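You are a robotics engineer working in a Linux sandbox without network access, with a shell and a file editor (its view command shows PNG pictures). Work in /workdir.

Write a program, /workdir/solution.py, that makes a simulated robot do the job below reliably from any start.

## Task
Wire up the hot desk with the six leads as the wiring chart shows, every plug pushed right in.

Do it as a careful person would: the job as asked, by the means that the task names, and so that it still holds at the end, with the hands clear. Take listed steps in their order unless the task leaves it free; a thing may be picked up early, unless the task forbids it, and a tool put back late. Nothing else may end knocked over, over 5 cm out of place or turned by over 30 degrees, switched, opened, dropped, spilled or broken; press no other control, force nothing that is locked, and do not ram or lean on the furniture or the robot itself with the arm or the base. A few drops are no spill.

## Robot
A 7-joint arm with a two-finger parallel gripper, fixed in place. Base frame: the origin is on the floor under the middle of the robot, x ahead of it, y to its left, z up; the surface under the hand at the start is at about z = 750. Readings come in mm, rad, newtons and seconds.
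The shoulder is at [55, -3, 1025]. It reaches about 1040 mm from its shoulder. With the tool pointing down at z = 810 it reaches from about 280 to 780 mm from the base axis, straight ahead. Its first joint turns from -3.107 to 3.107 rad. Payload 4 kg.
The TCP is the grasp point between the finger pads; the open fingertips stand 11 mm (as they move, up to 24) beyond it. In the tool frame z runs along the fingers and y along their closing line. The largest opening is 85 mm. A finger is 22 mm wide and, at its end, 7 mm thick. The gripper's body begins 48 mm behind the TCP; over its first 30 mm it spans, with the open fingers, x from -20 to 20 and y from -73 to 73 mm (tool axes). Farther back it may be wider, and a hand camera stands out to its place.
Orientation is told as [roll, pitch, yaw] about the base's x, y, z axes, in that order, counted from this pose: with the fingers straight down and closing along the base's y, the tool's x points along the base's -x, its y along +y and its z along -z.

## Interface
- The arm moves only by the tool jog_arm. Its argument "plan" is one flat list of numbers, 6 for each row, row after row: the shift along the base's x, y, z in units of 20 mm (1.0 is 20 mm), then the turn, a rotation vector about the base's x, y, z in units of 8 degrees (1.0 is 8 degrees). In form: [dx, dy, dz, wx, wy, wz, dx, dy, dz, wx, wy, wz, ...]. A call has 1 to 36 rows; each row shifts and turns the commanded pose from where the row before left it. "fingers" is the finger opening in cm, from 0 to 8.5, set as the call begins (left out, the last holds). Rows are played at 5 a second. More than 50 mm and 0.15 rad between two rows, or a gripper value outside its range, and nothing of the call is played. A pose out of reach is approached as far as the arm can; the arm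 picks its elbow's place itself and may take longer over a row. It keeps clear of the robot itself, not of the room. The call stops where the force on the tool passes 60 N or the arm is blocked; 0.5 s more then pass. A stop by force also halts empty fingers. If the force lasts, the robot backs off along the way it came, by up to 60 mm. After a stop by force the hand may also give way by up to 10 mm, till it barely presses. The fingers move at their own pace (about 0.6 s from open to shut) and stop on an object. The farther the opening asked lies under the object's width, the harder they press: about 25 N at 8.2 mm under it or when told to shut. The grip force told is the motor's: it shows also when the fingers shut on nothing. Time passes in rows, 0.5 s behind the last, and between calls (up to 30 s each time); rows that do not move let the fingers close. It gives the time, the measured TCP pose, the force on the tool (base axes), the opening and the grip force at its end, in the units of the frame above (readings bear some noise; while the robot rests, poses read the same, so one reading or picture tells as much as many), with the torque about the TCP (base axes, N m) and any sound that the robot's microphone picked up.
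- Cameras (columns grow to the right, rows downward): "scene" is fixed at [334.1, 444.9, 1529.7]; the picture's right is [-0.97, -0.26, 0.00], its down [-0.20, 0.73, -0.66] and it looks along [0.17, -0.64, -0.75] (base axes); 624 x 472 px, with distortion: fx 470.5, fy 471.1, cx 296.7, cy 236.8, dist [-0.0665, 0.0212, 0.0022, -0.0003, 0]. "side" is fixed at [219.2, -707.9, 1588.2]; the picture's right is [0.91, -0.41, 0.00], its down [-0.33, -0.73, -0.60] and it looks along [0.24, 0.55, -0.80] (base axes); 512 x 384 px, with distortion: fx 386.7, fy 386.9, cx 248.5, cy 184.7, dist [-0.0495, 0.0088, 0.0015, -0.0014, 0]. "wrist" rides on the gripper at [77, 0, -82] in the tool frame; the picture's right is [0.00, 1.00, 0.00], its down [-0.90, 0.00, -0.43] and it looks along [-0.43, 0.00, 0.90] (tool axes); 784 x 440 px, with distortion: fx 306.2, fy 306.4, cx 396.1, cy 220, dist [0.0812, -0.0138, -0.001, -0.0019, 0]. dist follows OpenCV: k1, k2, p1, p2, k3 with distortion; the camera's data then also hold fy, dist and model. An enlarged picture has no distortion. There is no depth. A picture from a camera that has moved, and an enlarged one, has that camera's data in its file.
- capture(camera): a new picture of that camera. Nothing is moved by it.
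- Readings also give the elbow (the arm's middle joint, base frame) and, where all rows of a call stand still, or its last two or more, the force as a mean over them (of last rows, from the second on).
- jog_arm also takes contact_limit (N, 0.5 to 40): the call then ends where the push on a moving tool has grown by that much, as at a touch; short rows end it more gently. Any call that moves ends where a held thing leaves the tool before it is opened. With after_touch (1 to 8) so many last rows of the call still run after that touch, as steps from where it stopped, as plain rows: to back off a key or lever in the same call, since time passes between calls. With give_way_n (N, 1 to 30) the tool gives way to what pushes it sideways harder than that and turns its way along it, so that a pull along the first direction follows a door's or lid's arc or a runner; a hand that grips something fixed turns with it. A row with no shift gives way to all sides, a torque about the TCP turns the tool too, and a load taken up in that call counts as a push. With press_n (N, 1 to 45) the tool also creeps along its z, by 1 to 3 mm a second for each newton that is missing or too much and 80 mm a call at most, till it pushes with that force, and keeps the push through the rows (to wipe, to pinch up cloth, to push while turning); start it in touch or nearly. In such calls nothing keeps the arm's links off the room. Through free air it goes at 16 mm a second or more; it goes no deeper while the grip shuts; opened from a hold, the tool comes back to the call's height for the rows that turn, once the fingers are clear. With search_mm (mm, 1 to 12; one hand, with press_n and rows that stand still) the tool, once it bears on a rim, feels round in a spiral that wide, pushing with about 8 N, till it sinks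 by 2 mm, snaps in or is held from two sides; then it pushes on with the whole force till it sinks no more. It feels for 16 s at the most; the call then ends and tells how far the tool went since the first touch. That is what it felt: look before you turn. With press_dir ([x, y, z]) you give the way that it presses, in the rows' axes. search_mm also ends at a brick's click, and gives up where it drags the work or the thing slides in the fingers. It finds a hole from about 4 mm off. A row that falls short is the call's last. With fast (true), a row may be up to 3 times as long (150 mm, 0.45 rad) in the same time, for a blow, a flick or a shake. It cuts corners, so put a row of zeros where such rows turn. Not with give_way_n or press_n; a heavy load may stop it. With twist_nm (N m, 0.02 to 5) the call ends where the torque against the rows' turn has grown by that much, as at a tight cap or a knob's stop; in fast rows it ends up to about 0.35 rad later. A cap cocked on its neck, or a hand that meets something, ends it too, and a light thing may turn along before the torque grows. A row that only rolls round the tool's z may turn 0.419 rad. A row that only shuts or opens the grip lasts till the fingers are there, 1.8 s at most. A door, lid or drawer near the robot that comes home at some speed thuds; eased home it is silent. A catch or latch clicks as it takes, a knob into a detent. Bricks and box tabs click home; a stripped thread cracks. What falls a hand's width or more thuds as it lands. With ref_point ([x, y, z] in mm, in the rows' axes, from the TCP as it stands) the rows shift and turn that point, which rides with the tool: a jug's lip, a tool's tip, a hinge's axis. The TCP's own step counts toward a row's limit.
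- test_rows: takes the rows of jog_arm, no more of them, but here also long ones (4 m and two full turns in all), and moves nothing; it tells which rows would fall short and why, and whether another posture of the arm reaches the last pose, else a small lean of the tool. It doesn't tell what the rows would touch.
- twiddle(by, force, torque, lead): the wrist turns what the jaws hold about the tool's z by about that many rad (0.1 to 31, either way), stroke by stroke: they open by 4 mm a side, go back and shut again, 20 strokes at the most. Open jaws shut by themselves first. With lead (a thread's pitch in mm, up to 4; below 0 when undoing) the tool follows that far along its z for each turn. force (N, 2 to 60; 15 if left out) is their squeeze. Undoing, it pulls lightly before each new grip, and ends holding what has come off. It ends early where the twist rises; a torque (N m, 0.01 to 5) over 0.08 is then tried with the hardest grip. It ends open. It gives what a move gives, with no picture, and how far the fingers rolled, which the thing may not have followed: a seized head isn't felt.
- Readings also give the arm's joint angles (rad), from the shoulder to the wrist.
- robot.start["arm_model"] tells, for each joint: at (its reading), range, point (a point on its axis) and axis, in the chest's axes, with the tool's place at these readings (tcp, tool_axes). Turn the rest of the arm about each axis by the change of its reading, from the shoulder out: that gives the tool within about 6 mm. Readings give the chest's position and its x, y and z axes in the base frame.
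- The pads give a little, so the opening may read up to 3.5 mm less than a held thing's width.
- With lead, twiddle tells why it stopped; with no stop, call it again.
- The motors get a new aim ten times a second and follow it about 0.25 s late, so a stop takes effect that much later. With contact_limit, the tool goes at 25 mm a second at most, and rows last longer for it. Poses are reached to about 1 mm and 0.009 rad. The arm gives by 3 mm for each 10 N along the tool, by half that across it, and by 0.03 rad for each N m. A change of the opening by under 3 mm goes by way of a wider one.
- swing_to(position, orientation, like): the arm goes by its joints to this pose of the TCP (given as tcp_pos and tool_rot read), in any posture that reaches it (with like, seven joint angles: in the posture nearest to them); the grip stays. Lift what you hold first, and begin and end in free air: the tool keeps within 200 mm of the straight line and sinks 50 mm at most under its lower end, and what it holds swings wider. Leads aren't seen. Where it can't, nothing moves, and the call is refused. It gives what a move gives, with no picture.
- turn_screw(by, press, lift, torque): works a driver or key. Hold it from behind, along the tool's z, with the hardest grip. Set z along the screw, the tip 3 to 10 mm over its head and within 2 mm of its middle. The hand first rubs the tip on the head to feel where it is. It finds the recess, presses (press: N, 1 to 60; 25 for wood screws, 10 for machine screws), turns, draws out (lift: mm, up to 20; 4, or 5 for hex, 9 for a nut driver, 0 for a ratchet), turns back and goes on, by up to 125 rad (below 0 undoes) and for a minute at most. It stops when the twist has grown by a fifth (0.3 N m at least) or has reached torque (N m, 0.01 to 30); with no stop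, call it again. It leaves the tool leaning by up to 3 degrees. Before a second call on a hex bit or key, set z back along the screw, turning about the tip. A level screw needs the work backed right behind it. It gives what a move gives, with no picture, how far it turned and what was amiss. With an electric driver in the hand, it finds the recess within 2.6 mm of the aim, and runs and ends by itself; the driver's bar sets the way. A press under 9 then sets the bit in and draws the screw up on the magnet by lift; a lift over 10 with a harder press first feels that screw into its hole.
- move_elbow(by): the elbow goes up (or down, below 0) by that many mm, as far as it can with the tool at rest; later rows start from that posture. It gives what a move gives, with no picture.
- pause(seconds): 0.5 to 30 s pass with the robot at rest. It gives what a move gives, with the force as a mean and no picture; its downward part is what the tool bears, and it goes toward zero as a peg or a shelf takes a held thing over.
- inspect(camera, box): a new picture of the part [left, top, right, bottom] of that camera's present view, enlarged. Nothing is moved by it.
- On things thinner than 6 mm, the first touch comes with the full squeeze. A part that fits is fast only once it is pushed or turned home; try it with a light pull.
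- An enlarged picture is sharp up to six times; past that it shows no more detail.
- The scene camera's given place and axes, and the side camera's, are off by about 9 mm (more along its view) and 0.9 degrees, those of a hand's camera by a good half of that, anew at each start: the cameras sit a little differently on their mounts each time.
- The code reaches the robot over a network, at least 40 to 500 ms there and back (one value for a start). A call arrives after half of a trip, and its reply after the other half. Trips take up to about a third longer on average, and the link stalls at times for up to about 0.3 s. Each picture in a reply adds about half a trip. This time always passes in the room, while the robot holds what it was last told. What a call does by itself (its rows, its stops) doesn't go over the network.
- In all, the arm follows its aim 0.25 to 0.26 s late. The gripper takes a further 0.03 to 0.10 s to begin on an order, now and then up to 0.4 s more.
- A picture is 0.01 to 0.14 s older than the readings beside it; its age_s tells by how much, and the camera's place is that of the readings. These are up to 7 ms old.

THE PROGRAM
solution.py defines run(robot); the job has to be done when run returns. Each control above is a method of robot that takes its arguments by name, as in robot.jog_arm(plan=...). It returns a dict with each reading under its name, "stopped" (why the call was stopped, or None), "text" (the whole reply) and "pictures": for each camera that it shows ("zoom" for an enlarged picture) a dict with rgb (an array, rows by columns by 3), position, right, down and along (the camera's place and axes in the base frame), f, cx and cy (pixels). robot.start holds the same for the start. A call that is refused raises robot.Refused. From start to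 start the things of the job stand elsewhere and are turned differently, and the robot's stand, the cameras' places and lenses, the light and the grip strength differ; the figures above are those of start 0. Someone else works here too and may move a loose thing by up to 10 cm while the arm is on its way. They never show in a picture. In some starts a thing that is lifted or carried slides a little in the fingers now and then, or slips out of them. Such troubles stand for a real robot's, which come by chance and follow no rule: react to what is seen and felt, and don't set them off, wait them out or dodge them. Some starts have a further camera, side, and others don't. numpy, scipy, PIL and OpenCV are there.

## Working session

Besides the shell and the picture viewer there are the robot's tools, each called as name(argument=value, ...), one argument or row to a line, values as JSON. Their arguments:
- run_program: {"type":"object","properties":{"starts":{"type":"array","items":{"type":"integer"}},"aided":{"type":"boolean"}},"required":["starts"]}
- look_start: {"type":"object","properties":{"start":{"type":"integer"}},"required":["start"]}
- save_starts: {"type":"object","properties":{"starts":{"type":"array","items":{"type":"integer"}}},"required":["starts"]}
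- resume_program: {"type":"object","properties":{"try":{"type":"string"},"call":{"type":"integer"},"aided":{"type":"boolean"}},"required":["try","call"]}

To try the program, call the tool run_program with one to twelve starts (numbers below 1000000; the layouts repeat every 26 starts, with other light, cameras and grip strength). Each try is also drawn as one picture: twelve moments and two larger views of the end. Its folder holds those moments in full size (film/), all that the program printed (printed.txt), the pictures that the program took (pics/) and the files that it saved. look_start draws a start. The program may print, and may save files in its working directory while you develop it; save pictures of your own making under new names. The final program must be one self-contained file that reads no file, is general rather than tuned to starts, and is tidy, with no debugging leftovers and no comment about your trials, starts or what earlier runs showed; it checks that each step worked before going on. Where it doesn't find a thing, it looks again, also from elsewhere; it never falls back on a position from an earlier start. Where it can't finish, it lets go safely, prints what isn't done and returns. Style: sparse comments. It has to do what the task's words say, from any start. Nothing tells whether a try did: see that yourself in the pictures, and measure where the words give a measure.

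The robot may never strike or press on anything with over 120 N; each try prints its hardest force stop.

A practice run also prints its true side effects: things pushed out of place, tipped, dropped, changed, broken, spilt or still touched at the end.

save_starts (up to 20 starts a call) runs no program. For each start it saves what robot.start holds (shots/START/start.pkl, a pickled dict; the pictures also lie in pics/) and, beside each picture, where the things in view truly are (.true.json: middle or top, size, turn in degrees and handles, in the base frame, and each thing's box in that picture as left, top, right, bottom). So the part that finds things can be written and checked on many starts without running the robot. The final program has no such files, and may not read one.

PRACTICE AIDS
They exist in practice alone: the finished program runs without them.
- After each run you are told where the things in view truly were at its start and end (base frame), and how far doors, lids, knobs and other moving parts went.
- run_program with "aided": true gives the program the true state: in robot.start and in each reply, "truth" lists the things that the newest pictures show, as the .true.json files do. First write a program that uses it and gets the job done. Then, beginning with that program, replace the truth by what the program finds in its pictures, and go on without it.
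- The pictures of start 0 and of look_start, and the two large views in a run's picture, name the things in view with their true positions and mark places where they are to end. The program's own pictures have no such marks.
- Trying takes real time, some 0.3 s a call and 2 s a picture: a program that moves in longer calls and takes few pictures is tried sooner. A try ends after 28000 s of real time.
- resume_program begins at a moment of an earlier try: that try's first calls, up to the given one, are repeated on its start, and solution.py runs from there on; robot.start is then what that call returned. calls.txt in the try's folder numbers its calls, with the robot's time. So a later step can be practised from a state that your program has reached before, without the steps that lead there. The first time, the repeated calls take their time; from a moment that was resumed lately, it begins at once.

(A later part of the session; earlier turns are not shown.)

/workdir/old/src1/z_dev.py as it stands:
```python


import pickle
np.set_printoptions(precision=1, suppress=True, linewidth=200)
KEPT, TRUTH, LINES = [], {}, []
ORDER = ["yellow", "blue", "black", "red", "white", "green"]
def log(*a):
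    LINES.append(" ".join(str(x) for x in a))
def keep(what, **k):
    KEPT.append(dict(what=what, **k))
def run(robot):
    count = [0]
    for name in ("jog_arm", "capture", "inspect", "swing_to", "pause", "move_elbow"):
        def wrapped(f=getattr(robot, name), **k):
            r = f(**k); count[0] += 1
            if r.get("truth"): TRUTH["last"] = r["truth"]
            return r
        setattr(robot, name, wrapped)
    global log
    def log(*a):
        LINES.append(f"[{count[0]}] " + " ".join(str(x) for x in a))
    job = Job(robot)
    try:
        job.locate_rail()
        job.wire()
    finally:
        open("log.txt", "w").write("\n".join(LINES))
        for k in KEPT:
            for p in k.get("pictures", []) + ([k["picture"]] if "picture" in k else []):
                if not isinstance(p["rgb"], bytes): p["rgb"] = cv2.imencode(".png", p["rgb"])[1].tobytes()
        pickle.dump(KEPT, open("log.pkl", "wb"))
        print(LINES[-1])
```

```bash
cd /workdir && cat src/p_job.py src/z_dev.py
```

```text
# ---------------------------------------------------------------- the job

SOCKET_VIEWS = ((-110, -260, 90, -25, 25), (-110, -150, 85, 25, 25), (-90, 0, 95, 0, 0),
                (-110, 130, 85, -30, 20), (-100, 230, 90, 30, 5), (-110, 380, 85, -10, 22))
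# x, z and the ys of the tool for a survey; the later ones serve for another look
SURVEYS = ((-160, 240, (350, 150, -50, -250)), (-215, 270, (430, 240, 50, -140, -330)),
           (-130, 200, (400, 240, 80, -80, -240, -360)))
# where else to try, sideways and up, when a plug's tip meets the socket's rim
NUDGES = ((0, 0), (0, 2.5), (0, -2.5), (-2, 1), (2, 1), (0, 5))


class Job:
    def __init__(self, robot):
        self.robot, self.arm = robot, Arm(robot)
        self.wired, self.snaps = {}, 0
        self.setbacks = {colour: 0 for colour in CHART}
        self.pulled = {colour: [] for colour in CHART}

    def take_posture(self):
        """Swings to the posture of the arm that serves the whole rail."""
        arm = self.arm
        shoulder = arm.frame.from_base(arm.shoulder)
        for distance in (470, 510, 440):
            place = np.array([-170, shoulder[1] - np.sqrt(max(distance ** 2 - (shoulder[0] + 170) ** 2, 1e4)), 230])
            x, y, _ = arm.frame.to_base(place) - arm.shoulder
            bearing = np.arctan2(y, x)
            like = [bearing + 0.3, 0.45, 0.45, 1.6, 2.7, -1.15, 0.4 - bearing + np.radians(arm.frame.yaw)]
            try:
                arm.swing(place, hand(0, 0), [float(angle) for angle in like])
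            except self.robot.Refused:
                arm.move(place, hand(0, 0))
                continue
            joints = arm.reading["joint angles"]
            log("posture", np.round(joints, 2).tolist())
            if joints[1] > 0 and joints[3] > 0 and joints[4] > 1 and joints[5] < 0:
                return

    def locate_rail(self):
        """Finds the rail roughly with a fixed camera, then exactly by its sockets."""
        arm, fixed = self.arm, [name for name in ("scene", "side") if name in self.robot.start["pictures"]]
        pictures = [self.robot.start["pictures"]["scene"]]
        for attempt in range(3):
            arm.frame, match = find_rail([View(picture, Frame()) for picture in pictures], np.arange(-75, 76, 3.0))
            self.take_posture()
            pictures = []
            for x, y, z, yaw, lean in SOCKET_VIEWS:
                place = np.array([x - 12 * attempt, y + 20 * attempt, z], float)
                while place[1] < 0 and not arm.reaches(place, hand(yaw, lean)):
                    place[1] += 10
                arm.travel(place, hand(yaw, lean), rest=3)
                pictures.append(arm.picture())
            frame, mount, agreeing = calibrate(pictures, arm.frame)
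            log("cal", round(match, 2), frame.origin, round(frame.yaw, 2), mount[:3], np.degrees(mount[3:]), agreeing, "shoulder", frame.from_base(arm.shoulder))
            if agreeing >= 12:
                arm.frame, arm.mount = frame, mount
                keep("cal", frame=(*arm.frame.origin, arm.frame.yaw), mount=arm.mount, start={k: v for k, v in self.robot.start.items() if k != "pictures"})
                return True
            arm.travel([-190, 420 - 200 * attempt, 300], hand(0, 0))
            pictures = [arm.picture(name) for name in fixed]
        return False

    def view_from(self, x, y, z):
        """A view down on the desk; the wrist leans toward the shoulder where the arm is too short."""
        arm = self.arm
        shoulder = arm.frame.from_base(arm.shoulder)
        place, side = np.array([max(x, shoulder[0] + 295), y, z], float), np.sign(y - shoulder[1])
        for inward, roll in itertools.product(range(0, 300, 20), range(0, 31, 5)):
            pose = place - [0, side * inward, 0], turn(roll=side * roll) @ FINGERS_DOWN
            if arm.stretch(*pose) < 700:
                break
        arm.travel(*pose, rest=1, fingers=85)
        return arm.look()

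    def survey(self, kind=0):
        x, z, ys = SURVEYS[kind]
        views = [self.view_from(x, y, z) for y in (ys if self.arm.pose()[0][1] > 50 else ys[::-1])]
        keep("survey", pictures=[v.picture for v in views], wired=set(self.wired), call=COUNT[0], frame=(*self.arm.frame.origin, self.arm.frame.yaw), mount=self.arm.mount)
        desk = Desk(Survey(views), self.arm, self.wired)
        if desk.wired != set(self.wired): log("CAME OUT", set(self.wired) - desk.wired)
        log("survey", sum(k["what"] == "survey" for k in KEPT) - 1, *[f"{c}:" + str([(int(p.centre[0]), int(p.centre[1]), int(p.yaw), round(p.score, 2)) for p in P]).replace(" ", "") for c, P in desk.plugs.items() if desk.empty(c)])
        self.wired = {name: self.wired[name] for name in desk.wired}
        return desk

    def take(self, grip):
        """Brings the fingers down and closes them; False if they didn't get down or hold nothing."""
        arm, along = self.arm, grip.axes[:, 2]
        if not arm.travel(grip.place - along * HOVER, grip.axes, fingers=grip.opening):
            return False
        arm.move(grip.place - along * 12, step=5, wait=1, rest=1, contact_limit=4)
        if arm.pose()[0][2] < grip.place[2] + 15:
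            arm.correct(grip.place - UP * 0.8 * (grip.width < 6), grip.axes, step=3, rest=1, contact_limit=4)
        miss = arm.pose()[0] - grip.place
        if miss[2] > 3:
            log("LANDED HIGH", miss)
            return False
        arm.grip(0)
        log("take err", miss, "open", arm.reading["opening"], "of", grip.width, arm.force())
        return arm.reading["opening"] > 1.2

    def holds(self, grip):
        return abs(self.arm.reading["opening"] - grip.width) < 1.2

    def let_go(self, opening):
        """Opens the fingers and draws them straight out, then up and away from the rail."""
        arm = self.arm
        place, axes = arm.aimed()
        out = place - axes[:, 2] * max(30, 85 - place[2])
        away = np.array([min(out[0], LANE), out[1], max(out[2], 130)])
        if not arm.follow([(out, axes), (away, axes)], step=20, wait=3, fingers=opening):
            arm.move(away, axes, step=20)

    def drag(self, pull):
        """Drags a plug into the open, by its body or its cord."""
        arm = self.arm
        if self.take(pull.grip):
            lifted = arm.aimed()[0] + UP * DRAG_Z, arm.aimed()[1]
            arm.follow([lifted, (pull.place + UP * DRAG_Z, pull.axes)], step=4, contact_limit=2.5)
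            log("dragged", arm.pose()[0] - pull.place, arm.reading["opening"], arm.force())
            arm.shift(UP * (pull.place[2] + 2 - arm.pose()[0][2]), step=4, contact_limit=3)
        self.let_go(pull.grip.opening)

    def push(self, way, limit):
        """Pushes toward the rail; whether something snapped home."""
        self.arm.sounds = ""
        self.arm.shift([way, 0, 0], step=1.5, rest=1, contact_limit=limit)
        return "snap" in self.arm.sounds

    def push_in(self, hold, grip, name):
        """Pushes a held plug home from just before its socket; whether it snapped in."""
        arm, tip = self.arm, SOCKETS[name][1].tip
        for left, up in NUDGES:
            before = hold.tool_pose(seat(name) + [-tip - 5, left, up])
            if left or up:
                arm.correct(*before, step=8, rest=1)
            arm.settle(*before)
            if not self.holds(grip):
                return False
            snapped = self.push(tip + 13, 15)
            for limit in (18, 28):
                log("push", name, (left, up), "at", hold.plug_centre(*arm.pose()) - seat(name), arm.force(), repr(arm.sounds), np.round(arm.reading["joint angles"], 1).tolist())
                if snapped or hold.plug_centre(*arm.pose())[0] < seat(name)[0] - tip + 5.5:
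                    break
                # a plug that is wedged askew lines itself up in a loose grip
                arm.correct(*arm.pose(), rest=2, fingers=grip.width - 0.5)
                arm.grip(0)
                snapped = self.push(limit * 0.7, limit)
            if snapped:
                return True
            arm.correct(*hold.tool_pose(seat(name) + [-tip - 5, left, up]), step=6)
        return False

    def learn_offset(self, hold, name):
        """Uses a seated plug to correct where the rail is thought to be."""
        self.snaps += 1
        off = hold.plug_centre(*self.arm.pose())[1] - SOCKETS[name][0]
        self.arm.slide_frame(np.clip(off, -2, 2) / min(self.snaps + 0.3, 3))

    def press_again(self, name):
        """Takes a plug as it was held when it went in and presses it home; False if it isn't there."""
        arm, (place, axes), width = self.arm, self.wired[name], SOCKETS[name][1].width
        grip = Grip(arm.frame.from_base(place) - [2.5, 0, 0], arm.frame.axes.T @ axes, width, width + 13)
        arm.travel(grip.place - grip.axes[:, 2] * 30, grip.axes, fingers=grip.opening)
        there = arm.move(grip.place, step=5, wait=1, rest=1, contact_limit=6)
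        if there:
            arm.correct(grip.place, grip.axes, rest=3, fingers=0)
            there = self.holds(grip)
        if there:
            start = arm.pose()[0]
            snapped = self.push(8, 14)
            if snapped or arm.force()[0] > -5:
                log("LOOSE", name, arm.pose()[0] - start, arm.force(), arm.sounds)
            if not snapped and arm.force()[0] > -5 and not arm.reading["stopped"]:
                there = self.push(12, 18)
            log("press", name, arm.pose()[0] - start, arm.force(), arm.reading["opening"], arm.sounds)
        else:
            log("NOT THERE", name, arm.pose()[0] - grip.place, arm.reading["opening"])
        self.let_go(width + 9)
        return there

    def lay_down(self, desk, plug, hold, name):
        arm = self.arm
        for spot in desk.resting_place(plug, name):
            path = [hold.tool_pose(np.r_[spot[:2], z]) for z in (CARRY_Z, spot[2] + 12, spot[2] + 1)]
            if arm.can_follow(path):
                arm.shift([-8, 0, CARRY_Z - hold.plug_centre(*arm.aimed())[2]])
                arm.follow(path[:2], step=16)
                arm.move(*path[2], step=4, contact_limit=5)
                return

    def plug_in(self, desk, plug, grip, name):
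        """Takes a plug to its socket. One that doesn't go in is laid down for a fresh grip."""
        arm, done = self.arm, False
        if self.take(grip) and self.holds(grip):
            hold = Hold(plug, *arm.pose())
            carried = arm.follow(carry_path(plug, hold, name), step=20, rest=1)
            done = carried and self.push_in(hold, grip, name)
            if done:
                self.wired[name] = arm.base_pose()
                self.learn_offset(hold, name)
            elif arm.reading["opening"] > 2:
                self.lay_down(desk, plug, hold, name)
        self.let_go(grip.opening)
        return done

    def work_on(self, desk, colour, slack):
        """Does the next thing for a lead; False if there is no way at present."""
        pairs, pulled = desk.pairs(colour), self.pulled[colour]
        stubborn = self.setbacks[colour] >= 2 * (len(pulled) + 1)
        for plug, name in pairs * (not stubborn or slack > 0):
            grip = desk.grasp(plug, name, slack + 2 * max(len(pulled) - 1, 0))
            if grip:
                log("PLUG", colour, plug.centre[:2], round(plug.yaw), name, "lean", round(np.degrees(np.arccos(-grip.axes[2, 2]))), "opening", grip.opening, "slack", slack)
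                if self.plug_in(desk, plug, grip, name):
                    self.setbacks[colour], self.pulled[colour] = 0, []
                else:
                    log("SETBACK")
                    self.setbacks[colour] += 1
                return True
        for plug, name in pairs:
            pull = desk.pull(plug, name, slack, pulled)
            if pull:
                log("PULL", colour, plug.centre[:2], round(plug.yaw), desk.blocks(plug), DBG["pull"], "slack", slack)
                pulled.append(pull.goal)
                self.drag(pull)
                return True
        return False

    def wire(self):
        looks, pressed = 0, False
        for _ in range(50):
            desk = self.survey(looks % len(SURVEYS))
            order = desk.order()
            if not order and pressed:
                return
            pressed = not order
            if pressed:
                names = list(SOCKETS)[::1 if self.arm.pose()[0][1] > 50 else -1]
                pressed = all([self.press_again(name) for name in names])
                continue
            log("order", order, "looks", looks)
            if not desk.all_found(order[0]) and looks < len(SURVEYS) - 1:
                looks += 1
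                continue
            order.sort(key=lambda colour: (self.setbacks[colour] + len(self.pulled[colour])) // 4)
            if any(self.work_on(desk, colour, slack) for slack in (0, 3, 8, 20) for colour in order):
                looks = 0
            elif looks >= 2 * len(SURVEYS):
                return
            else:
                looks += 1


import pickle, time
np.set_printoptions(precision=1, suppress=True, linewidth=200, legacy="1.25")
KEPT, LINES, COUNT, SPENT = [], [], [0], {}
def log(*a):
    LINES.append(f"[{COUNT[0]}] " + " ".join(str(x) for x in a))
def keep(what, **k):
    KEPT.append(dict(what=what, **k))
def run(robot):
    last = [robot.start]
    for name in ("jog_arm", "capture", "inspect", "swing_to", "pause", "move_elbow"):
        def wrapped(f=getattr(robot, name), name=name, **k):
            t = time.time(); r = f(**k); COUNT[0] += 1; last[0] = r
            SPENT[name] = round(SPENT.get(name, 0) + time.time() - t, 1)
            return r
        setattr(robot, name, wrapped)
    job, t0 = Job(robot), time.time()
    try:
        if job.locate_rail():
            job.wire()
    finally:
        log("wired", len(job.wired), "pulls", sum("PULL" in l for l in LINES), "setbacks", sum("SETBACK" in l for l in LINES), "out", sum("CAME" in l for l in LINES), "real", round(time.time() - t0), SPENT, "t", last[0].get("t"))
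        open("log.txt", "w").write("\n".join(LINES))
        for k in KEPT:
            for p in k.get("pictures", []) + ([k["picture"]] if "picture" in k else []):
                if not isinstance(p["rgb"], bytes): p["rgb"] = cv2.imencode(".png", p["rgb"])[1].tobytes()
        pickle.dump(KEPT, open("log.pkl", "wb"))
        print(LINES[-1])
```

```bash
cd /workdir && cat src/d_hand.py src/n_plan.py
```

```text
# ---------------------------------------------------------------- the hand's shape

PAD, FINGERTIP, FINGER = 11.0, 23.7, 7.0
# x, y and z ranges of the rail, its devices, the phone, the speaker, the screen and the chart
FIXTURES = np.array([
    [[-4, 200], [-411, 461], [0, 20]], [[0, 200], [-395, 443], [0, 84]],
    [[30, 200], [277, 443], [0, 110]], [[5, 200], [380, 443], [0, 140]],
    [[0, 200], [-288, -218], [0, 150]], [[90, 200], [-570, -130], [0, 700]], [[150, 400], [-570, 600], [0, 700]],
], float)


@lru_cache(maxsize=None)
def hand_points(opening):
    """Points that fill the hand, in the tool's frame."""
    gap = opening / 2
    parts = (((-PAD, PAD), (gap, gap + FINGER), (5, FINGERTIP)), ((-13, 13), (gap, gap + 16), (-15, 5)),
             ((-16, 16), (gap, gap + 32), (-35, -15)), ((-20, 20), (0, 68), (-78, -45)),
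             ((-52, 45), (0, 45), (-310, -76)), ((45, 83), (0, 45), (-100, -81)))
    half = np.vstack([block(*part, 14) for part in parts])
    return np.vstack([half, half * [1, -1, 1]])


def clears(boxes, place, axes, opening):
    """Whether the hand keeps off these boxes and off the desk."""
    points = (place + hand_points(opening) @ axes.T)[:, None]
    inside = (points > boxes[..., 0] - 1.5) & (points < boxes[..., 1] + 1.5)
    return not inside.all(2).any() and points[..., 2].min() > -1


def pinch_pose(place, yaw, lean):
    """The tool's pose with the fingertips just over the desk and their front edge at a place on it."""
    sin, cos = np.sin(np.radians(lean)), np.cos(np.radians(lean))
    tcp = np.r_[place[:2], 0.8 + PAD * abs(sin) + FINGERTIP * cos] - heading(yaw) * (PAD * cos + FINGERTIP * sin)
    return tcp, hand(yaw, lean)


def grasp_pose(plug, lean):
    return pinch_pose(plug.centre + heading(plug.yaw) * (BODY / 2 - 4.5), plug.yaw, lean)


def room(points, half_sizes):
    """How far points keep from a rectangle round the origin, leaving out a few stray ones."""
    gaps = np.max(np.abs(points[:, :2]) - half_sizes, 1)
    return np.partition(np.r_[gaps, [99.0] * 4], 3)[3]


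def finger_room(points, place, axes, opening):
    """How far points keep from the way that the fingers come down and close."""
    return room((points - place) @ axes, [PAD, opening / 2 + FINGER])


class Hold:
    """Where a plug's centre and axes lie in the tool's frame."""

    def __init__(self, plug, place, axes):
        # the fingers centre the plug and line it up with themselves
        across = np.cross(UP, np.cross(axes[:, 1], UP))
        self.centre = (plug.centre - place) @ axes * [1, 0, 1]
        self.axes = axes.T @ turn(np.degrees(np.arctan2(-across[0], across[1])))

    def tool_pose(self, centre, yaw=0.0):
        axes = turn(yaw) @ self.axes.T
        return np.asarray(centre, float) - axes @ self.centre, axes

    def plug_centre(self, place, axes):
        return place + axes @ self.centre


# ---------------------------------------------------------------- what to do next

Grip = namedtuple("Grip", "place axes width opening")
Pull = namedtuple("Pull", "grip place axes goal")
LANE, CARRY_Z, HOVER, DRAG_Z = -85.0, 68.0, 62.0, 7.0
LEAD_SPAN = 335.0


def seat(name):
    """Where the centre of a plug is when it is right in."""
    return socket_place(name) - [BODY / 2, 0, 0]


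def carry_path(plug, hold, name):
    """Tool poses that lift a plug over the other leads and set it before its socket."""
    before = seat(name) - [KIND[plug.colour].tip + 5, 0, 0]
    lifted = hold.tool_pose(np.r_[plug.centre[:2], CARRY_Z], plug.yaw)
    over = hold.tool_pose(np.r_[before[:2], CARRY_Z])
    return [lifted, (np.r_[LANE, lifted[0][1:]], lifted[1]), (np.r_[LANE, over[0][1:]], over[1]), over,
            hold.tool_pose(before)]


def loop_of(colour):
    """About where a lead will hang once both its plugs are in: middle, half span and depth."""
    left, right = (SOCKETS[name][0] for name in CHART[colour])
    return (left + right) / 2, (left - right) / 2, 245 - 0.21 * (left - right)


def hindrance(colour, plug):
    """How much the finished loop of one lead would hinder the fetching of another's plug."""
    middle, half, depth = loop_of(colour)
    out = np.linspace(0, 1, 40) ** 0.6
    side = half * (1 - out ** 2.2) ** 0.7
    x, y = plug.centre[0], abs(plug.centre[1] - middle)
    distance = np.hypot(x + out * depth, y - side).min()
    travel = abs(plug.centre[1] - loop_of(plug.colour)[0])
    inside = y < np.interp(-x, out * depth, side, right=-1)
    return np.clip((45 - distance) / 27, 0, 1) + inside * (0.15 + travel / 600)


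class DistanceMap:
    """How far spots on the desk are from the nearest of some points, seen from above."""

    def __init__(self, points):
        free = np.ones((int(-DESK_FRONT), int(DESK_LEFT - DESK_RIGHT)), np.uint8)
        cells = np.clip(np.round(points[:, :2] - TopView.CORNER).astype(int), 0, np.array(free.shape) - 1)
        free[tuple(cells.T)] = 0
        crowd = cv2.boxFilter(1 - free, -1, (7, 7), normalize=False)
        self.distances = cv2.distanceTransform(free | (crowd < 3), cv2.DIST_L2, 5)

    def __call__(self, spots):
        cells = np.moveaxis(spots[..., :2] - TopView.CORNER, -1, 0)
        return map_coordinates(self.distances, cells, order=1, mode="nearest")

    def plug_room(self, kind, centres, yaws):
        """The room that the fingers would have round plugs."""
        ways = np.stack([np.cos(np.radians(yaws)), np.sin(np.radians(yaws))], -1)
        needs = ((-14, 10), (-6, 13), (4, 13), (12, 7), (BODY / 2 + kind.tip - 4, 2))
        return np.min([self(centres + ways * along) - kind.width / 2 - need for along, need in needs], 0)


class Desk:
    """What a survey found, and the ways to take hold of it."""

    def __init__(self, survey, arm, wired):
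        self.arm, self.wired, self.plugs = arm, set(wired), {}
        for colour, names in CHART.items():
            empty = [name for name in names if name not in wired]
            doubtful = [name for name in names if name in wired and survey.filled(name, colour) < 0.4]
            plugs = survey.plugs(colour, len(empty + doubtful)) if empty + doubtful else []
            come_out = doubtful[:sum(plug.score > 0.5 for plug in plugs[len(empty):])]
            self.wired -= set(come_out)
            self.plugs[colour] = plugs[:len(empty + come_out)]
        self.cords = survey.cords(sum(self.plugs.values(), []))
        # the rail's foot lies in deep shadow
        self.cords["black"] = self.cords["black"][self.cords["black"][:, 0] < -16 - self.cords["black"][:, 2] * 0.7]
        seated = [[[-BODY - SLEEVE, 0], np.add(SOCKETS[name][0], [-10, 10]), [0, SOCKET_Z + 6]] for name in self.wired]
        self.boxes = np.array([*FIXTURES, *seated], float)

    def empty(self, colour):
        return [name for name in CHART[colour] if name not in self.wired]

    def all_found(self, colour):
        return len(self.plugs[colour]) == len(self.empty(colour))

    def others(self, plug):
        """For each colour, the points that are neither this plug nor the cord behind it."""
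        found, kind = {}, KIND[plug.colour]
        for colour, points in self.cords.items():
            off = cKDTree(plug.course[:, :2]).query(points[:, :2])[0]
            if colour == plug.colour:
                blur = 0 if plug.score > SURE else 14
                points = points[(off > 6 + 0.6 * points[:, 2]) & ~covers(plug, points, 20 + blur, blur * 1.3)]
            elif colour == "black":
                shadow = (off < 6) | covers(plug, points, BODY / 2 + SLEEVE, kind.width / 2 + 2.5)
                points = points[~shadow | (points[:, 2] > 7)]
            stubs = [block((-62, 0), np.add(SOCKETS[name][0], [-3, 3]), (38, 44), 4)
                     for name in CHART[colour] if name in self.wired]
            parts = [part for other in self.plugs[colour] if other is not plug for part in plug_parts(other)]
            found[colour] = np.vstack([points, *stubs, *parts])
        return found

    def fits(self, place, axes, opening):
        """Whether the hand can come down to this pose."""
        return all(self.arm.reaches(at, axes) and clears(self.boxes, at, axes, opening)
                   for at in (place, place - axes[:, 2] * HOVER / 2, place - axes[:, 2] * HOVER))

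    def leans(self, plug, name):
        """The leans of the hand with which a plug can be picked up, carried and put into its socket."""
        width = KIND[plug.colour].width
        for lean in (15, 20, 10, 25, 30, 5, 35, 40, 44, 47) * int(abs(plug.yaw) < 120):
            hold = Hold(plug, *grasp_pose(plug, lean))
            if (self.fits(*grasp_pose(plug, lean), width + 9) and self.arm.can_follow(carry_path(plug, hold, name))
                    and self.arm.reaches(*hold.tool_pose(seat(name)))
                    and clears(FIXTURES, *hold.tool_pose(seat(name)), width)):
                yield lean

    @staticmethod
    def nose_room(plug, points):
        kind = KIND[plug.colour]
        local = (points - plug.centre) @ turn(plug.yaw) - [BODY / 2 + kind.tip / 2 - 3, 0, 0]
        return room(local, [kind.tip / 2 + 3, kind.tip_w / 2])

    def grasp(self, plug, name, slack):
        """A grip with which the plug can go straight to its socket, or None. slack is how much may be brushed."""
        points, width, grips = np.vstack(list(self.others(plug).values())), KIND[plug.colour].width, []
        if plug.score < SURE - slack / 50 or self.nose_room(plug, points) < -slack:
            return None
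        for rank, lean in enumerate(self.leans(plug, name)):
            for opening, price in ((width + 9, 0), (width + 6, 0.8)):
                spare = finger_room(points, *grasp_pose(plug, lean), opening)
                if spare > -slack:
                    grips.append((min(spare, 2) - price - rank / 10, Grip(*grasp_pose(plug, lean), width, opening)))
            if grips and grips[0][0] >= 2:
                break
        return max(grips, key=lambda option: option[0], default=(0, None))[1]

    def blocks(self, plug):
        """The colours that are in the way of the fingers at a plug."""
        pose, opening = grasp_pose(plug, 15), KIND[plug.colour].width + 6
        return {colour for colour, points in self.others(plug).items()
                if min(finger_room(points, *pose, opening), self.nose_room(plug, points)) < 0}

    def order(self):
        """The unfinished leads: begun ones first, the rest so that they hinder each other least."""
        begun = [colour for colour in CHART if len(self.empty(colour)) == 1]
        rest = [colour for colour in CHART if len(self.empty(colour)) == 2]
        blocks = {colour: [self.blocks(plug) for plug in self.plugs[colour]] for colour in rest}
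        cost = {(first, later): sum(hindrance(first, plug) for plug in self.plugs[later])
                + 0.8 * sum(later in colours for colours in blocks[first])
                + 2 * (self.all_found(later) and not self.all_found(first))
                for first, later in itertools.permutations(rest, 2)}
        best = min(itertools.permutations(rest), key=lambda order: sum(map(cost.get, itertools.combinations(order, 2))))
        return begun + list(best)

    def pairs(self, colour):
        """Plugs that may go next, each with its socket, so that the lead's ends don't cross."""
        plugs, names = self.plugs[colour], self.empty(colour)
        if len(plugs) < 2:
            return list(zip(plugs, sorted(names, key=lambda name: abs(SOCKETS[name][0] - plugs[0].centre[1]))))
        leftward = np.cross(UP, heading(plugs[0].yaw) + heading(plugs[1].yaw) + heading(0) / 2)
        plugs = sorted(plugs, key=lambda plug: -plug.centre @ leftward)
        outward = [side * (SOCKETS[name][0] - plug.centre[1]) for plug, name, side in zip(plugs, names, (1, -1))]
        return [(plugs[k], names[k]) for k in np.argsort(outward)[::-1] if outward[k] >= min(max(outward), -10)]

    def handles(self, plug, points, slack):
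        """Grips with room on a plug and its cord, nearest first: distance from the plug, spot, heading, grip."""
        kind, last = KIND[plug.colour], -99
        spots = [(back, plug.centre - heading(plug.yaw) * back, plug.yaw, kind.width)
                 for back in (0, 7, 14) if plug.score > SURE]
        spots += [(22 + 5 * k, np.r_[plug.course[k, :2], 0], plug.course[k - 2:k + 3, 2].mean(), 2 * kind.cord)
                  for k in range(3, len(plug.course) - 2) if plug.course[k - 1:k + 2, 3].min() > 0.4]
        for back, spot, yaw in ((back, spot, wrap(yaw)) for back, spot, yaw, _ in spots):
            width = kind.width if back < 20 else 2 * kind.cord
            facings = [facing for facing in sorted((yaw, wrap(yaw + 180)), key=abs) if abs(facing) < 120]
            for lean, facing in itertools.product((0, 15, -15, 30, -30, 45), facings * (back >= last + 20)):
                grip = Grip(*pinch_pose(spot + heading(facing) * PAD, facing, lean), width, width + 8)
                if finger_room(points, *grip[:2], grip.opening) > 0.5 - slack and self.fits(*grip[:2], grip.opening):
                    last = back
                    yield back, spot[:2], facing, grip
                    break

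    def pull(self, plug, name, slack, tried):
        """A way to drag a plug to where it can be grasped, or None. It avoids goals that were tried before."""
        kind, others = KIND[plug.colour], self.others(plug)
        points = np.vstack(list(others.values()))
        tied = np.vstack([np.zeros((0, 3))] + [others[c] for c in CHART if c != plug.colour and len(self.empty(c)) < 2])
        anything, low = DistanceMap(points), DistanceMap(points[points[:, 2] < 14])
        raised, taut = DistanceMap(points[points[:, 2] > DRAG_Z]), DistanceMap(tied[tied[:, 2] > DRAG_Z])
        ties = [socket_place(other)[:2] for other in CHART[plug.colour] if other in self.wired]
        turns = np.unique(np.clip(-plug.yaw, -np.array([0, 30, 60, 100]), [0, 30, 60, 100]))
        moves = grid(np.arange(-150, 151, 10), np.arange(-150, 151, 10), turns)
        shifts, spins, steps = moves[:, :2], moves[:, 2], np.linspace(0.1, 1, 10)
        lengths, options = np.linalg.norm(shifts, axis=1), []
        for back, spot, facing, grip in itertools.islice(self.handles(plug, points, slack), 5):
            outcomes = follow_cord(plug, spot, np.interp(back, [20, 110], [0, 1]), shifts, spins, steps)
            spare = np.min([anything.plug_room(kind, centres[-1], yaws[-1]) for centres, yaws in outcomes], 0)
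            centres, yaws = np.mean([o[0] for o in outcomes], 0), np.mean([o[1][-1] for o in outcomes], 0)
            hands = spot + steps[:, None, None] * shifts
            brushed = (0.2 * np.clip((14 - raised(hands)) / 10, 0, 1) + 0.8 * np.clip((14 - taut(hands)) / 10, 0, 1)
                       + 0.25 * np.clip(1 - (low(centres) - 2) / (kind.width / 2), 0, 1)).mean(0) * lengths
            goals = centres[-1]
            merit = (np.minimum(spare, 14 + 6 * len(tried)) - brushed - 0.03 * lengths - 0.06 * back
                     - 0.06 * np.abs(yaws) - 0.02 * np.abs(spins) - 0.01 * np.abs(goals[:, 1] - SOCKETS[name][0])
                     - 0.3 * np.clip(goals[:, 0] + 75, 0, None) - 0.3 * np.clip(-215 - goals[:, 0], 0, None))
            for tie in ties:
                merit -= np.clip(np.linalg.norm(goals - tie, axis=1) - LEAD_SPAN, 0, None)
            for goal in tried:
                merit -= 15 * np.clip(1 - np.linalg.norm(goals - goal, axis=1) / 40, 0, 1)
            merit[(lengths < 15) | (np.abs(facing + spins) > 120) | (spot[0] + shifts[:, 0] < DESK_FRONT + 25)] = -999
            options += [(merit[k], grip, spot, moves[k], goals[k], yaws[k]) for k in np.argsort(-merit)[:150]]
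        for merit, grip, spot, move, goal, yaw in sorted(options, key=lambda option: -option[0]):
            pivot, spin = np.r_[spot, 0], turn(move[2])
            place, axes = pivot + np.r_[move[:2], 0] + spin @ (grip.place - pivot), spin @ grip.axes
            moved = plug._replace(centre=np.r_[goal, plug.centre[2]], yaw=yaw)
            if (merit > -100 and self.fits(place, axes, grip.opening)
                    and (abs(yaw) >= 120 or next(self.leans(moved, name), None) is not None)):
                DBG["pull"] = dict(merit=round(merit, 1), move=move, back=np.linalg.norm(spot - plug.centre[:2]).round(), goal=goal, yaw=round(yaw), lean=round(np.degrees(np.arccos(-axes[2, 2]))))
                return Pull(grip, place, axes, goal)
        return None

    def resting_place(self, plug, name):
        """A free spot before a socket where a held plug can be laid down."""
        points = np.vstack([points for colour, points in self.others(plug).items() if colour != plug.colour])
        spots = grid(np.arange(-170, -74, 8), SOCKETS[name][0] + np.arange(-64, 65, 8), [plug.centre[2]])
        spare = DistanceMap(points).plug_room(KIND[plug.colour], spots[:, :2], np.zeros(len(spots)))
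        return spots[np.argsort(0.04 * np.linalg.norm(spots - seat(name), axis=1) - np.minimum(spare, 16))]


def follow_cord(plug, spot, slackness, shifts, spins, steps):
    """Two guesses at a plug's centres and yaws as a spot on its cord is moved: stiffly, and trailing."""
    arm = complex(*(plug.centre[:2] - spot)) + 1e-6
    hands = complex(*spot) + steps[:, None] * (shifts @ [1, 1j])
    stiff, trailing, last = np.radians(steps[:, None] * spins), [], np.full(len(shifts), complex(*plug.centre[:2]))
    for at in hands:
        trailing.append(np.angle((last - at) / arm))
        last = at + arm * np.exp(1j * trailing[-1])
    guesses = []
    for angles in (stiff, stiff + slackness * (np.array(trailing) - stiff)):
        centres = hands + arm * np.exp(1j * angles)
        guesses.append((np.stack([centres.real, centres.imag], -1), plug.yaw + np.degrees(angles)))
    return guesses
```

```bash
cd /workdir && cat src/b_rail.py src/c_leads.py; cat lg.sh dv.py src/z_common.py
```

```text
# ---------------------------------------------------------------- the rail

# height, x range, y range and weight of light (+) and dark (-) patches
RAIL_LOOK = [
    (0, -36, -12, -410, 460, 1.0), (0, -12, 60, 475, 510, 1.0), (0, -12, 60, -460, -425, 1.0),
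    (20, 0, 18, -405, 130, -0.7), (20, 0, 18, 270, 455, -0.7),
    (84, 6, 66, 150, 250, 1.0), (84, 6, 84, -120, 120, -0.5), (84, 0, 12, -198, -148, 2.0),
    (84, 6, 84, -390, -225, -0.3), (84, 6, 100, 385, 440, -0.5),
]


def find_rail(views, yaws):
    """The rail's frame to about 2 cm from its light and dark parts, and how well they matched (0 to 1)."""
    cell, corner, shape, start = 6.0, np.array([-60, -480]), (30, 170), np.array([200, -1100, 0])
    stencils = {}
    for z, x0, x1, y0, y1, weight in RAIL_LOOK:
        (i0, j0), (i1, j1) = np.round((np.array([[x0, y0], [x1, y1]]) - corner) / cell).astype(int)
        stencils.setdefault(z, np.zeros(shape, np.float32))[i0:i1, j0:j1] = weight
    full = sum(np.abs(s).sum() for s in stencils.values())
    lights = []
    for view in views:
        grey = cv2.GaussianBlur(view.grey, (0, 0), 1.0)
        lights.append(np.clip((grey / np.percentile(grey, 85) - 0.6) / 0.15, -1, 1).astype(np.float32))
    flat = plane(start, [0, cell, 0], [cell, 0, 0], (150, 370))

    def best_at(yaw):
        score = 0
        for z, stencil in stencils.items():
            points = (flat + z * UP) @ turn(yaw).T
            seen = sum(view.sample(light, points) for view, light in zip(views, lights))
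            score = score + cv2.matchTemplate(seen, stencil, cv2.TM_CCORR)
        i, j = np.unravel_index(score.argmax(), score.shape)
        x, y, _ = turn(yaw) @ (start + [i * cell - corner[0] - cell / 2, j * cell - corner[1] - cell / 2, 0])
        return score[i, j] / full / len(views), yaw, x, y

    rough = max(best_at(yaw) for yaw in yaws)[1]
    score, yaw, x, y = max(best_at(rough + d) for d in np.arange(-2, 2.1, 0.5))
    return Frame(x, y, DESK_Z, yaw), score


def socket_stencil(kind, on_white, cell):
    fine = 4
    half = np.round(np.array([12.5, 17.0]) / cell).astype(int)
    z, y = np.abs(np.meshgrid(*[(np.arange((2 * n + 1) * fine) - ((2 * n + 1) * fine - 1) / 2) * cell / fine
                                for n in half], indexing="ij"))
    stencil = np.where((y < 14) & (z < 10.5), 1.0, 1.15 if on_white else 0.3).astype(np.float32)
    w, h = kind.tip_w / 2 + 0.3, kind.tip_h / 2 + 0.5
    stencil[np.hypot(y, z) < w if kind.round else (y < w) & (z < h)] = 0.25
    return cv2.resize(stencil, None, fx=1 / fine, fy=1 / fine, interpolation=cv2.INTER_AREA)


def socket_place(name):
    return np.array([0.0, SOCKETS[name][0], SOCKET_Z])


def peak_offset(before, at, after):
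    return (before - after) / (2 * min(before - 2 * at + after, -1e-9))


def socket_match(view, name, reach, cell):
    """How much the front looks like this empty socket, up to reach from where it is expected."""
    place = socket_place(name)
    if not view.sees(place, 12) or np.linalg.norm(place - view.eye) > 330:
        return None
    stencil = socket_stencil(*SOCKETS[name][1:], cell)
    shape = np.array(stencil.shape) + 2 * int(reach / cell)
    corner = place + np.array([0, shape[1] - 1, shape[0] - 1]) * cell / 2
    face = view.sample(view.grey, plane(corner, [0, -cell, 0], [0, 0, -cell], shape))
    return cv2.matchTemplate(face, stencil, cv2.TM_CCOEFF_NORMED)


def spot_socket(view, name, reach, cell):
    """The pixel of an empty socket that lies within reach of where it is expected, or None."""
    score, n = socket_match(view, name, reach, cell), int(reach / cell)
    if score is None:
        return None
    i, j = np.unravel_index(score.argmax(), score.shape)
    if score[i, j] < 0.8 or not (0 < i < 2 * n and 0 < j < 2 * n):
        return None
    shift = [0, j - n + peak_offset(*score[i, j - 1:j + 2]), i - n + peak_offset(*score[i - 1:i + 2, j])]
    return view.project(socket_place(name) - np.array(shift) * cell)


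def match_socket_row(pictures, frame, reach=60):
    """The frame shifted to where the whole row of sockets fits the pictures best."""
    found = []
    for ahead in range(-50, 51, 10):
        shifted = Frame(*frame.to_base([ahead, 0, 0]), frame.yaw)
        votes = np.zeros(2 * reach + 1)
        for view, name in itertools.product([View(picture, shifted) for picture in pictures], SOCKETS):
            score = socket_match(view, name, reach, 1.0)
            if score is not None:
                along = np.clip(score[reach - 14:reach + 15].max(0) - 0.6, 0, 1)
                votes += gaussian_filter1d(maximum_filter1d(along, 11), 4)
        found.append((votes.max(), ahead, reach - votes.argmax()))
    _, ahead, left = max(found)
    return Frame(*frame.to_base([ahead, left, 0]), frame.yaw)


def calibrate(pictures, frame):
    """Fits the rail's frame and the hand camera's mounting to the sockets in several pictures.

    Returns both, and how many sightings agree with them."""
    frame = match_socket_row(pictures, frame)
    state, agreeing = np.r_[np.zeros(6), frame.origin, frame.yaw], 0

    def views_of(state):
        return [View(picture, Frame(*state[6:]), state[:6]) for picture in pictures]

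    def misses(state):
        views = views_of(state)
        return np.array([(views[k].project(place) - pixel) / views[k].focal * np.linalg.norm(place - views[k].eye)
                         for k, place, pixel in seen])

    def residuals(state):
        return np.r_[misses(state).ravel(), state[:3] / 30, state[3:6] / 0.05, (state[8] - DESK_Z) * 1.5]

    for reach, cell, slack in ((22, 0.8, 3.0), (14, 0.6, 1.5), (6, 0.4, 0.5), (2, 0.25, 0.3)):
        seen = [(k, socket_place(name), spot_socket(view, name, reach, cell))
                for k, view in enumerate(views_of(state)) for name in SOCKETS]
        seen = [sighting for sighting in seen if sighting[2] is not None]
        if len(seen) < 8:
            return frame, np.zeros(6), 0
        state = least_squares(residuals, state, loss="soft_l1", f_scale=slack, x_scale="jac").x
        agreeing = int(np.sum(np.linalg.norm(misses(state), axis=1) < 0.7))
    return Frame(*state[6:]), state[:6], agreeing

# ---------------------------------------------------------------- the leads on the desk

Plug = namedtuple("Plug", "colour centre yaw score course", defaults=[0.0, None])
DESK_FRONT, DESK_BACK, DESK_RIGHT, DESK_LEFT = -326.0, -8.0, -560.0, 600.0
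CORD_HEIGHTS = np.arange(3, 47, 3.5)
SURE, FAINT = 0.62, 0.22


def desk_colour(view):
    """What the bare desk would look like at each pixel."""
    points = grid(np.arange(-300, -10, 6), np.arange(DESK_RIGHT, DESK_LEFT, 6), [0])
    columns, rows = view.project(points[view.sees(points)]).astype(int).T
    seen = view.rgb[rows, columns].astype(np.float32)
    seen = seen[seen.mean(1) > 0.6 * np.percentile(seen.mean(1), 80)]
    small = cv2.resize(view.rgb, None, fx=0.25, fy=0.25, interpolation=cv2.INTER_AREA).astype(np.float32) + 1
    desk = np.broadcast_to(np.median(seen, 0), small.shape)
    for slack in (0.4, 0.2, 0.12, 0.08):
        off = np.log(small / desk)
        bare = ((np.abs(off.mean(2)) < slack) & (np.ptp(off, axis=2) < 0.15)).astype(np.float32)[..., None] + 1e-4
        blend = np.where(bare > 0.5, small, desk) * bare
        desk = cv2.GaussianBlur(blend, (0, 0), 6) / cv2.GaussianBlur(bare, (0, 0), 6)[..., None]
    return cv2.resize(desk, view.rgb.shape[1::-1])


def tints(ratio):
    """For each lead, how much of its colour (0 to 1) is in a picture divided by the desk's colour."""
    r, g, b = cv2.split(ratio)
    top, low = np.maximum(np.maximum(r, g), b), np.minimum(np.minimum(r, g), b)
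    level = np.maximum(top, 0.45)
    maps = {"red": (r - np.maximum(g, b)) / level / 0.6, "green": (g - np.maximum(r, b)) / level / 0.37,
            "blue": (b - np.maximum(r, g)) / level / 0.43, "yellow": (np.minimum(r, g) - b) / level / 0.58,
            "black": (0.6 - top) / 0.22 - 4 * np.clip(top - low - 0.1, 0, 1)}
    # in shade, white is no lighter than the desk but still a little bluer
    bluish = np.minimum((cv2.GaussianBlur(maps["blue"], (0, 0), 0.7) - 0.025) / 0.055, (low - 0.8) / 0.15)
    bluish[cv2.dilate(maps["blue"], np.ones((9, 9))) > 0.3] = 0
    maps["white"] = np.maximum((low - 1.03) / 0.15, bluish)
    return {colour: np.clip(tint * 1.15 - 0.15, 0, 1) for colour, tint in maps.items()}


@lru_cache(maxsize=None)
def plug_stencil(kind, yaw, cell, slant=(0, 0)):
    """Weights that sum a top view of a lead's colour to about 1 on a plug's body and to much less elsewhere.

    slant is how far the plug's height drags its outline out, lengthwise and crosswise."""
    n = int(32 / cell)
    ahead, left = np.moveaxis(plane([-n * cell, -n * cell, 0], [0, cell, 0], [cell, 0, 0], (2 * n + 1,) * 2)
                              @ turn(yaw), -1, 0)[:2]

    def patch(x0, x1, y0, y1):
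        soft = [np.clip(d / cell + 0.5, 0, 1) for d in (ahead - x0, x1 - ahead, abs(left) - y0, y1 - abs(left))]
        weights = np.prod(soft, 0)
        return weights / weights.sum()

    half, side = np.array([BODY, kind.width]) / 2 + np.multiply(slant, (0.6, 0.3) if kind.round else (0.7, 0.8))
    return (0.25 * patch(-half, half, -9, 2.5) + 0.6 * patch(-half, half, 2.5, side)
            + 0.15 * patch(-half - 14, -half, -9, 2) - 0.4 * patch(-half, half, side, side + 6)
            - 0.1 * patch(half, half + 10, -9, 3) - 0.25 * patch(half, half + 10, 3, side + 1)
            - 0.15 * patch(-half - 12, -half, 4.5, side + 4)).astype(np.float32)


def block(xs, ys, zs, spacing):
    return grid(*[np.linspace(low, high, int((high - low) / spacing) + 2) for low, high in (xs, ys, zs)])


def plug_parts(plug):
    """Points that fill a plug's body, its sleeve and its tip."""
    kind, half = KIND[plug.colour], BODY / 2
    parts = (((-half, half), kind.width, kind.height), ((-half - SLEEVE, -half), 7, 7),
             ((half, half + kind.tip), kind.tip_w, kind.tip_h))
    return [plug.centre + block(xs, (-w / 2, w / 2), (-h / 2, h / 2), 5) @ turn(plug.yaw).T for xs, w, h in parts]


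def covers(plug, points, length, width):
    """Whether points lie within a length and a width of a plug's centre, seen from above."""
    return np.all(np.abs((points - plug.centre) @ turn(plug.yaw))[..., :2] < [length, width], -1)


class TopView:
    """A view's tints cast on the desk, at a pixel for each millimetre."""
    CORNER = np.array([DESK_FRONT, DESK_RIGHT])

    def __init__(self, view):
        self.eye = view.eye
        shape = int(DESK_BACK - DESK_FRONT), int(DESK_LEFT - DESK_RIGHT)
        pixels = view.project(plane([*self.CORNER, 0], [0, 1, 0], [1, 0, 0], shape)).astype(np.float32)
        ratio = (view.rgb / desk_colour(view)).astype(np.float32)
        self.maps = tints(cv2.remap(ratio, pixels, None, cv2.INTER_LINEAR, borderValue=(0.9, 0.9, 0.9)))
        self.maps["any"] = np.max(list(self.maps.values()), 0)
        self.maps["seen"] = cv2.remap(np.ones(ratio.shape[:2], np.float32), pixels, None, cv2.INTER_NEAREST)

    def cast(self, points):
        """The pixels on which points fall."""
        spread = self.eye[2] / (self.eye[2] - points[..., 2:])
        spots = self.eye[:2] + (points[..., :2] - self.eye[:2]) * spread - self.CORNER
        return np.ascontiguousarray(spots[..., ::-1], np.float32)

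    def sees(self, point):
        return map_coordinates(self.maps["seen"], self.cast(point)[::-1, None], order=0)[0] > 0.5

    def rays(self, colour):
        """Points, at each of the cords' heights, that this view shows in a colour."""
        spots = np.argwhere(self.maps[colour][::2, ::2] > 0.5)[:5000] * 2 + self.CORNER
        share = CORD_HEIGHTS[:, None, None] / self.eye[2]
        return np.c_[spots, np.zeros(len(spots))] * (1 - share) + self.eye * share

    def erase(self, colours, points):
        hull = cv2.convexHull(np.round(self.cast(points)).astype(np.int32))
        for colour in colours:
            cv2.polylines(cv2.fillConvexPoly(self.maps[colour], hull, 0), [hull], True, 0, 5)


class Survey:
    """The desk in front of the rail as several views of the hand camera show it."""

    def __init__(self, views):
        self.tops = [TopView(view) for view in views]
        self.plans = {}

    def shown(self, colour, points, covered=True):
        """How surely the two nearest views show a colour at a 2D array of points.

        With covered, another lead may hide it in one of them."""
        casts = [top.cast(points) for top in self.tops]
        own, other, seen = (np.array([cv2.remap(top.maps[name], cast, None, cv2.INTER_LINEAR)
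                                      for top, cast in zip(self.tops, casts)]) for name in (colour, "any", "seen"))
        away = [np.hypot(points[..., 0] - top.eye[0], points[..., 1] - top.eye[1]) for top in self.tops]
        pair = np.argsort(np.where(seen > 0.5, away, 1e6), 0)[:2]
        own, other, seen = (np.take_along_axis(values, pair, 0) for values in (own, other, seen))
        return np.minimum(own.max(0), np.where(seen > 0.5, other if covered else own, 1).min(0))

    def cloud(self, colour):
        """Points that a colour fills."""
        rays = np.concatenate([top.rays(colour) for top in self.tops] + [np.zeros((len(CORD_HEIGHTS), 1, 3))], 1)
        points = rays[self.shown(colour, rays, covered=False) > 0.5]
        return points[np.unique(np.round(points / 1.5).astype(int) @ [1 << 24, 1 << 12, 1], return_index=True)[1]]

    def on_plan(self, colour, spots):
        """How much of a colour is over spots on the desk, counting most for what lies low."""
        if colour not in self.plans:
            points, plan = self.cloud(colour), np.zeros_like(self.tops[0].maps["seen"])
            cells = np.clip(np.round(points[:, :2] - TopView.CORNER).astype(int), 0, np.array(plan.shape) - 1)
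            np.maximum.at(plan, tuple(cells.T), np.interp(points[:, 2], [4, 10], [1, 0.7]))
            self.plans[colour] = cv2.GaussianBlur(cv2.dilate(plan, np.ones((3, 3))), (0, 0), 1.3)
        return map_coordinates(self.plans[colour], (spots - TopView.CORNER).T, order=1)

    def trace(self, plug, length):
        """The course of the cord behind a plug: for each 5 mm its x, y, heading and how well it is seen."""
        start = plug.centre[:2] - heading(plug.yaw)[:2] * (BODY / 2 + 3)
        paths, merits, bends = np.r_[start, plug.yaw, 1.0][None, None], np.zeros(1), np.arange(-12, 13, 3.0)
        for _ in range(int(length / 5)):
            yaws = (paths[:, -1, 2:3] + bends).ravel()
            parents = np.repeat(np.arange(len(paths)), len(bends))
            spots = paths[parents, -1, :2] - 5 * np.c_[np.cos(np.radians(yaws)), np.sin(np.radians(yaws))]
            seen = self.on_plan(plug.colour, spots)
            merits = merits[parents] + seen - np.tile(bends / 22, len(paths)) ** 2
            order = np.argsort(-merits)
            cells = np.round(np.c_[spots, yaws / 4][order]).astype(int) @ [1 << 24, 1 << 12, 1]
            best = order[np.sort(np.unique(cells, return_index=True)[1])[:100]]
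            paths = np.concatenate([paths[parents[best]], np.c_[spots, yaws, seen][best, None]], 1)
            merits = merits[best]
        return paths[0, 1:]

    def refine(self, plug):
        """The best fit near a rough find."""
        kind, reach, middle = KIND[plug.colour], 5, plug.centre.copy()
        rays = np.array([top.eye - middle for top in self.tops]) @ turn(plug.yaw)
        slant = np.abs(rays[:, :2] / rays[:, 2:]).min(0) * kind.height / 2
        if plug.colour == "white":
            slant, middle[2] = slant * 0, middle[2] + 0.45 * kind.height
        stencil, fits = plug_stencil(kind, 0, 1.0, tuple(np.round(slant * 2) / 2)), []
        n = len(stencil) // 2 + reach
        square = plane([-n, -n, 0], [0, 1, 0], [1, 0, 0], (2 * n + 1,) * 2)
        local = self.shown(plug.colour, square + middle)
        for yaw in plug.yaw + np.arange(-12, 13, 1.5):
            pixels = np.ascontiguousarray((square @ turn(yaw).T + n)[..., 1::-1], np.float32)
            score = cv2.matchTemplate(cv2.remap(local, pixels, None, cv2.INTER_LINEAR), stencil, cv2.TM_CCORR)
            i, j = np.array(np.unravel_index(score[1:-1, 1:-1].argmax(), (2 * reach - 1,) * 2)) + 1
            fine = np.clip([peak_offset(*score[i - 1:i + 2, j]), peak_offset(*score[i, j - 1:j + 2])], -1, 1)
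            centre = plug.centre + turn(yaw) @ np.r_[fine + [i, j] - reach, 0]
            fits.append(Plug(plug.colour, centre, wrap(yaw), float(score[i, j])))
        return max(fits, key=lambda fit: fit.score)

    def judge(self, rough):
        """Fits a plug, and turns it so that its cord leaves at the back. A cord at neither or both ends scores low."""
        plug = self.refine(rough)
        both = [plug, plug._replace(yaw=plug.yaw + 180)]
        tails = [min(self.trace(way, 55)[2:, 3].mean() / 0.6, 1) for way in both]
        if tails[1] > tails[0] + 0.2:
            plug, tails = self.refine(both[1]), tails[::-1]
        doubt = 0.5 * max(0.6 - tails[0], 0) + np.interp(plug.score, [0.55, 0.7], [0.4, 0.1]) * tails[1] ** 2
        ahead = plug.centre + heading(plug.yaw) * 45
        in_view = any(top.sees(ahead) for top in self.tops) or ahead[0] > DESK_BACK - 20
        return plug._replace(score=float(plug.score - doubt - 0.4 * (not in_view and plug.score < SURE)))

    def plugs(self, colour, count):
        """As many of a lead's likeliest loose plugs as are asked for and found, best first."""
        kind, cell, yaws, found = KIND[colour], 2.0, range(-180, 180, 10), []
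        z = kind.height / 2
        corner = [DESK_FRONT, DESK_RIGHT, z + 0.45 * kind.height * (colour == "white")]
        points = plane(corner, [0, cell, 0], [cell, 0, 0], np.array(self.tops[0].maps["seen"].shape) // 2)
        top = self.shown(colour, points)
        scores = np.array([cv2.filter2D(top, -1, plug_stencil(kind, yaw, cell), borderType=cv2.BORDER_CONSTANT)
                           for yaw in yaws])
        score = scores.max(0)
        for _ in range(12):
            i, j = np.unravel_index(score.argmax(), score.shape)
            if score[i, j] < FAINT or sum(plug.score > SURE for plug in found) >= count:
                break
            found.append(self.judge(Plug(colour, np.r_[points[i, j, :2], z], yaws[scores[:, i, j].argmax()])))
            score[covers(found[-1], points, 30, 10)] = -1
            score[max(i - 3, 0):i + 4, max(j - 3, 0):j + 4] = -1
        best = []
        for plug in sorted(found, key=lambda plug: -plug.score):
            if plug.score > FAINT and not any(covers(other, plug.centre, 45 if plug.score < SURE else 25, 9)
                                              for other in best):
                best.append(plug)
        DBG[colour] = [round(p.score, 2) for p in best]
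        return [plug._replace(course=self.trace(plug, 160)) for plug in best[:count]]

    def filled(self, name, colour):
        """How surely a cord of this colour comes out of a socket."""
        points = grid(np.arange(-56, -43, 2), SOCKETS[name][0] + np.arange(-8, 9), np.arange(36, 45, 2))
        return self.shown(colour, points.reshape(7, -1, 3)).max(1).mean()

    def cords(self, plugs):
        """For each colour, the points that its cord fills; the plugs are erased from the views for this."""
        for top, plug in itertools.product(self.tops, plugs):
            body, sleeve, tip = plug_parts(plug)
            top.erase([plug.colour], body)
            top.erase([plug.colour], sleeve)
            top.erase(["black", "white"], tip)
        return {colour: self.cloud(colour) for colour in CHART}
DBG = {}
grep -vE "order|take err.*|survey|changed by as much|\] press|posture" $1/log.txt | sed -E "s/np.float64//g; s/array//g; s/ +/ /g; s/\[-?[0-9.]+, -?[0-9.]+, -?[0-9.]+, .*\]$//; s/'(merit|move|back|goal|yaw)'://g; s/ slack 0//; s/opening/op/; s/ \(0, 0\) at//" | cut -c1-${2:-200}
import core
from core import *
import pickle,time,glob,json
from mont import mont
np.set_printoptions(precision=1,suppress=True,linewidth=200)
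def bgr(a): return np.ascontiguousarray(a[...,::-1])
def load(d):
    L=pickle.load(open(d+'/log.pkl','rb')); L['F']=Frame(*L['frame']); return L
def top(views,z=5,x0=30,x1=-340,y0=520,y1=-480,cell=1.0):
    P=plane([x0,y0,z],[0,-cell,0],[-cell,0,0],(int((x0-x1)/cell),int((y0-y1)/cell)))
    ims=np.array([v.sample(v.rgb,P) for v in views])
    d=np.array([np.where(v.sees(P),np.abs(P[...,1]-v.eye[1]),1e6) for v in views])
    k=d.argmin(0)
    return np.take_along_axis(ims,k[None,...,None],0)[0]
def kept(d):
    K=pickle.load(open(d+'/log.pkl','rb'))
    for k in K:
        for p in k.get("pictures", []) + ([k["picture"]] if "picture" in k else []):
            if isinstance(p['rgb'],bytes): p['rgb']=cv2.imdecode(np.frombuffer(p['rgb'],np.uint8),1)
    c=[k for k in K if k['what']=='cal'][-1]
    return K,Frame(*c['frame']),c['mount']
def seq(d,out='v/seq.png',cols=2,scale=0.9,sel=None):
    K,F,m=kept(d); ims=[];lab=[]
    for n,k in enumerate(k for k in K if k['what']=='survey'):
        if sel is not None and n not in sel: continue
        ims.append(bgr(top([View(p,F,m) for p in k['pictures']],x0=30,x1=-290))); lab.append(f"{n} [{k.get('call')}] w{len(k['wired'])}")
    mont(ims,out,cols,scale,lab)


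import pickle
np.set_printoptions(precision=1, suppress=True, linewidth=200)
def setup(robot):
    arm = Arm(robot)
    arm.frame, score = find_rail([View(robot.start["pictures"]["scene"], Frame())], np.arange(-75, 76, 3.0))
    place, axes = np.array([-200, 20, 270.]), hand(0, 10)
    x, y, _ = arm.frame.to_base(place) - arm.shoulder
    bearing = np.arctan2(y, x)
    like = [float(v) for v in (bearing + 0.3, 0.4, 0.45, 1.7, 2.65, -1.0, 0.4 - bearing + np.radians(arm.frame.yaw))]
    arm.swing(place, axes, like)
    pics = []
    for x, y, z, yaw, lean in ((-110, 380, 85, -10, 22), (-100, 230, 90, 30, 5), (-110, 130, 85, -30, 20), (-90, 0, 95, 0, 0), (-110, -150, 85, 25, 25), (-110, -260, 90, -25, 25)):
        while not arm.reaches(np.array([x, y, z]), hand(yaw, lean)) and y < 0: y += 10
        ok = arm.move([x, y, z], hand(yaw, lean), rest=3)
        if not ok: print("stopped", arm.reading["stopped"])
        pics.append(arm.picture())
    arm.frame, arm.mount, n = calibrate(pics, arm.frame)
    print("cal", arm.frame.origin.round(2), round(arm.frame.yaw,3), arm.mount[:3].round(1), np.degrees(arm.mount[3:]).round(2), n)
    return arm, pics
```

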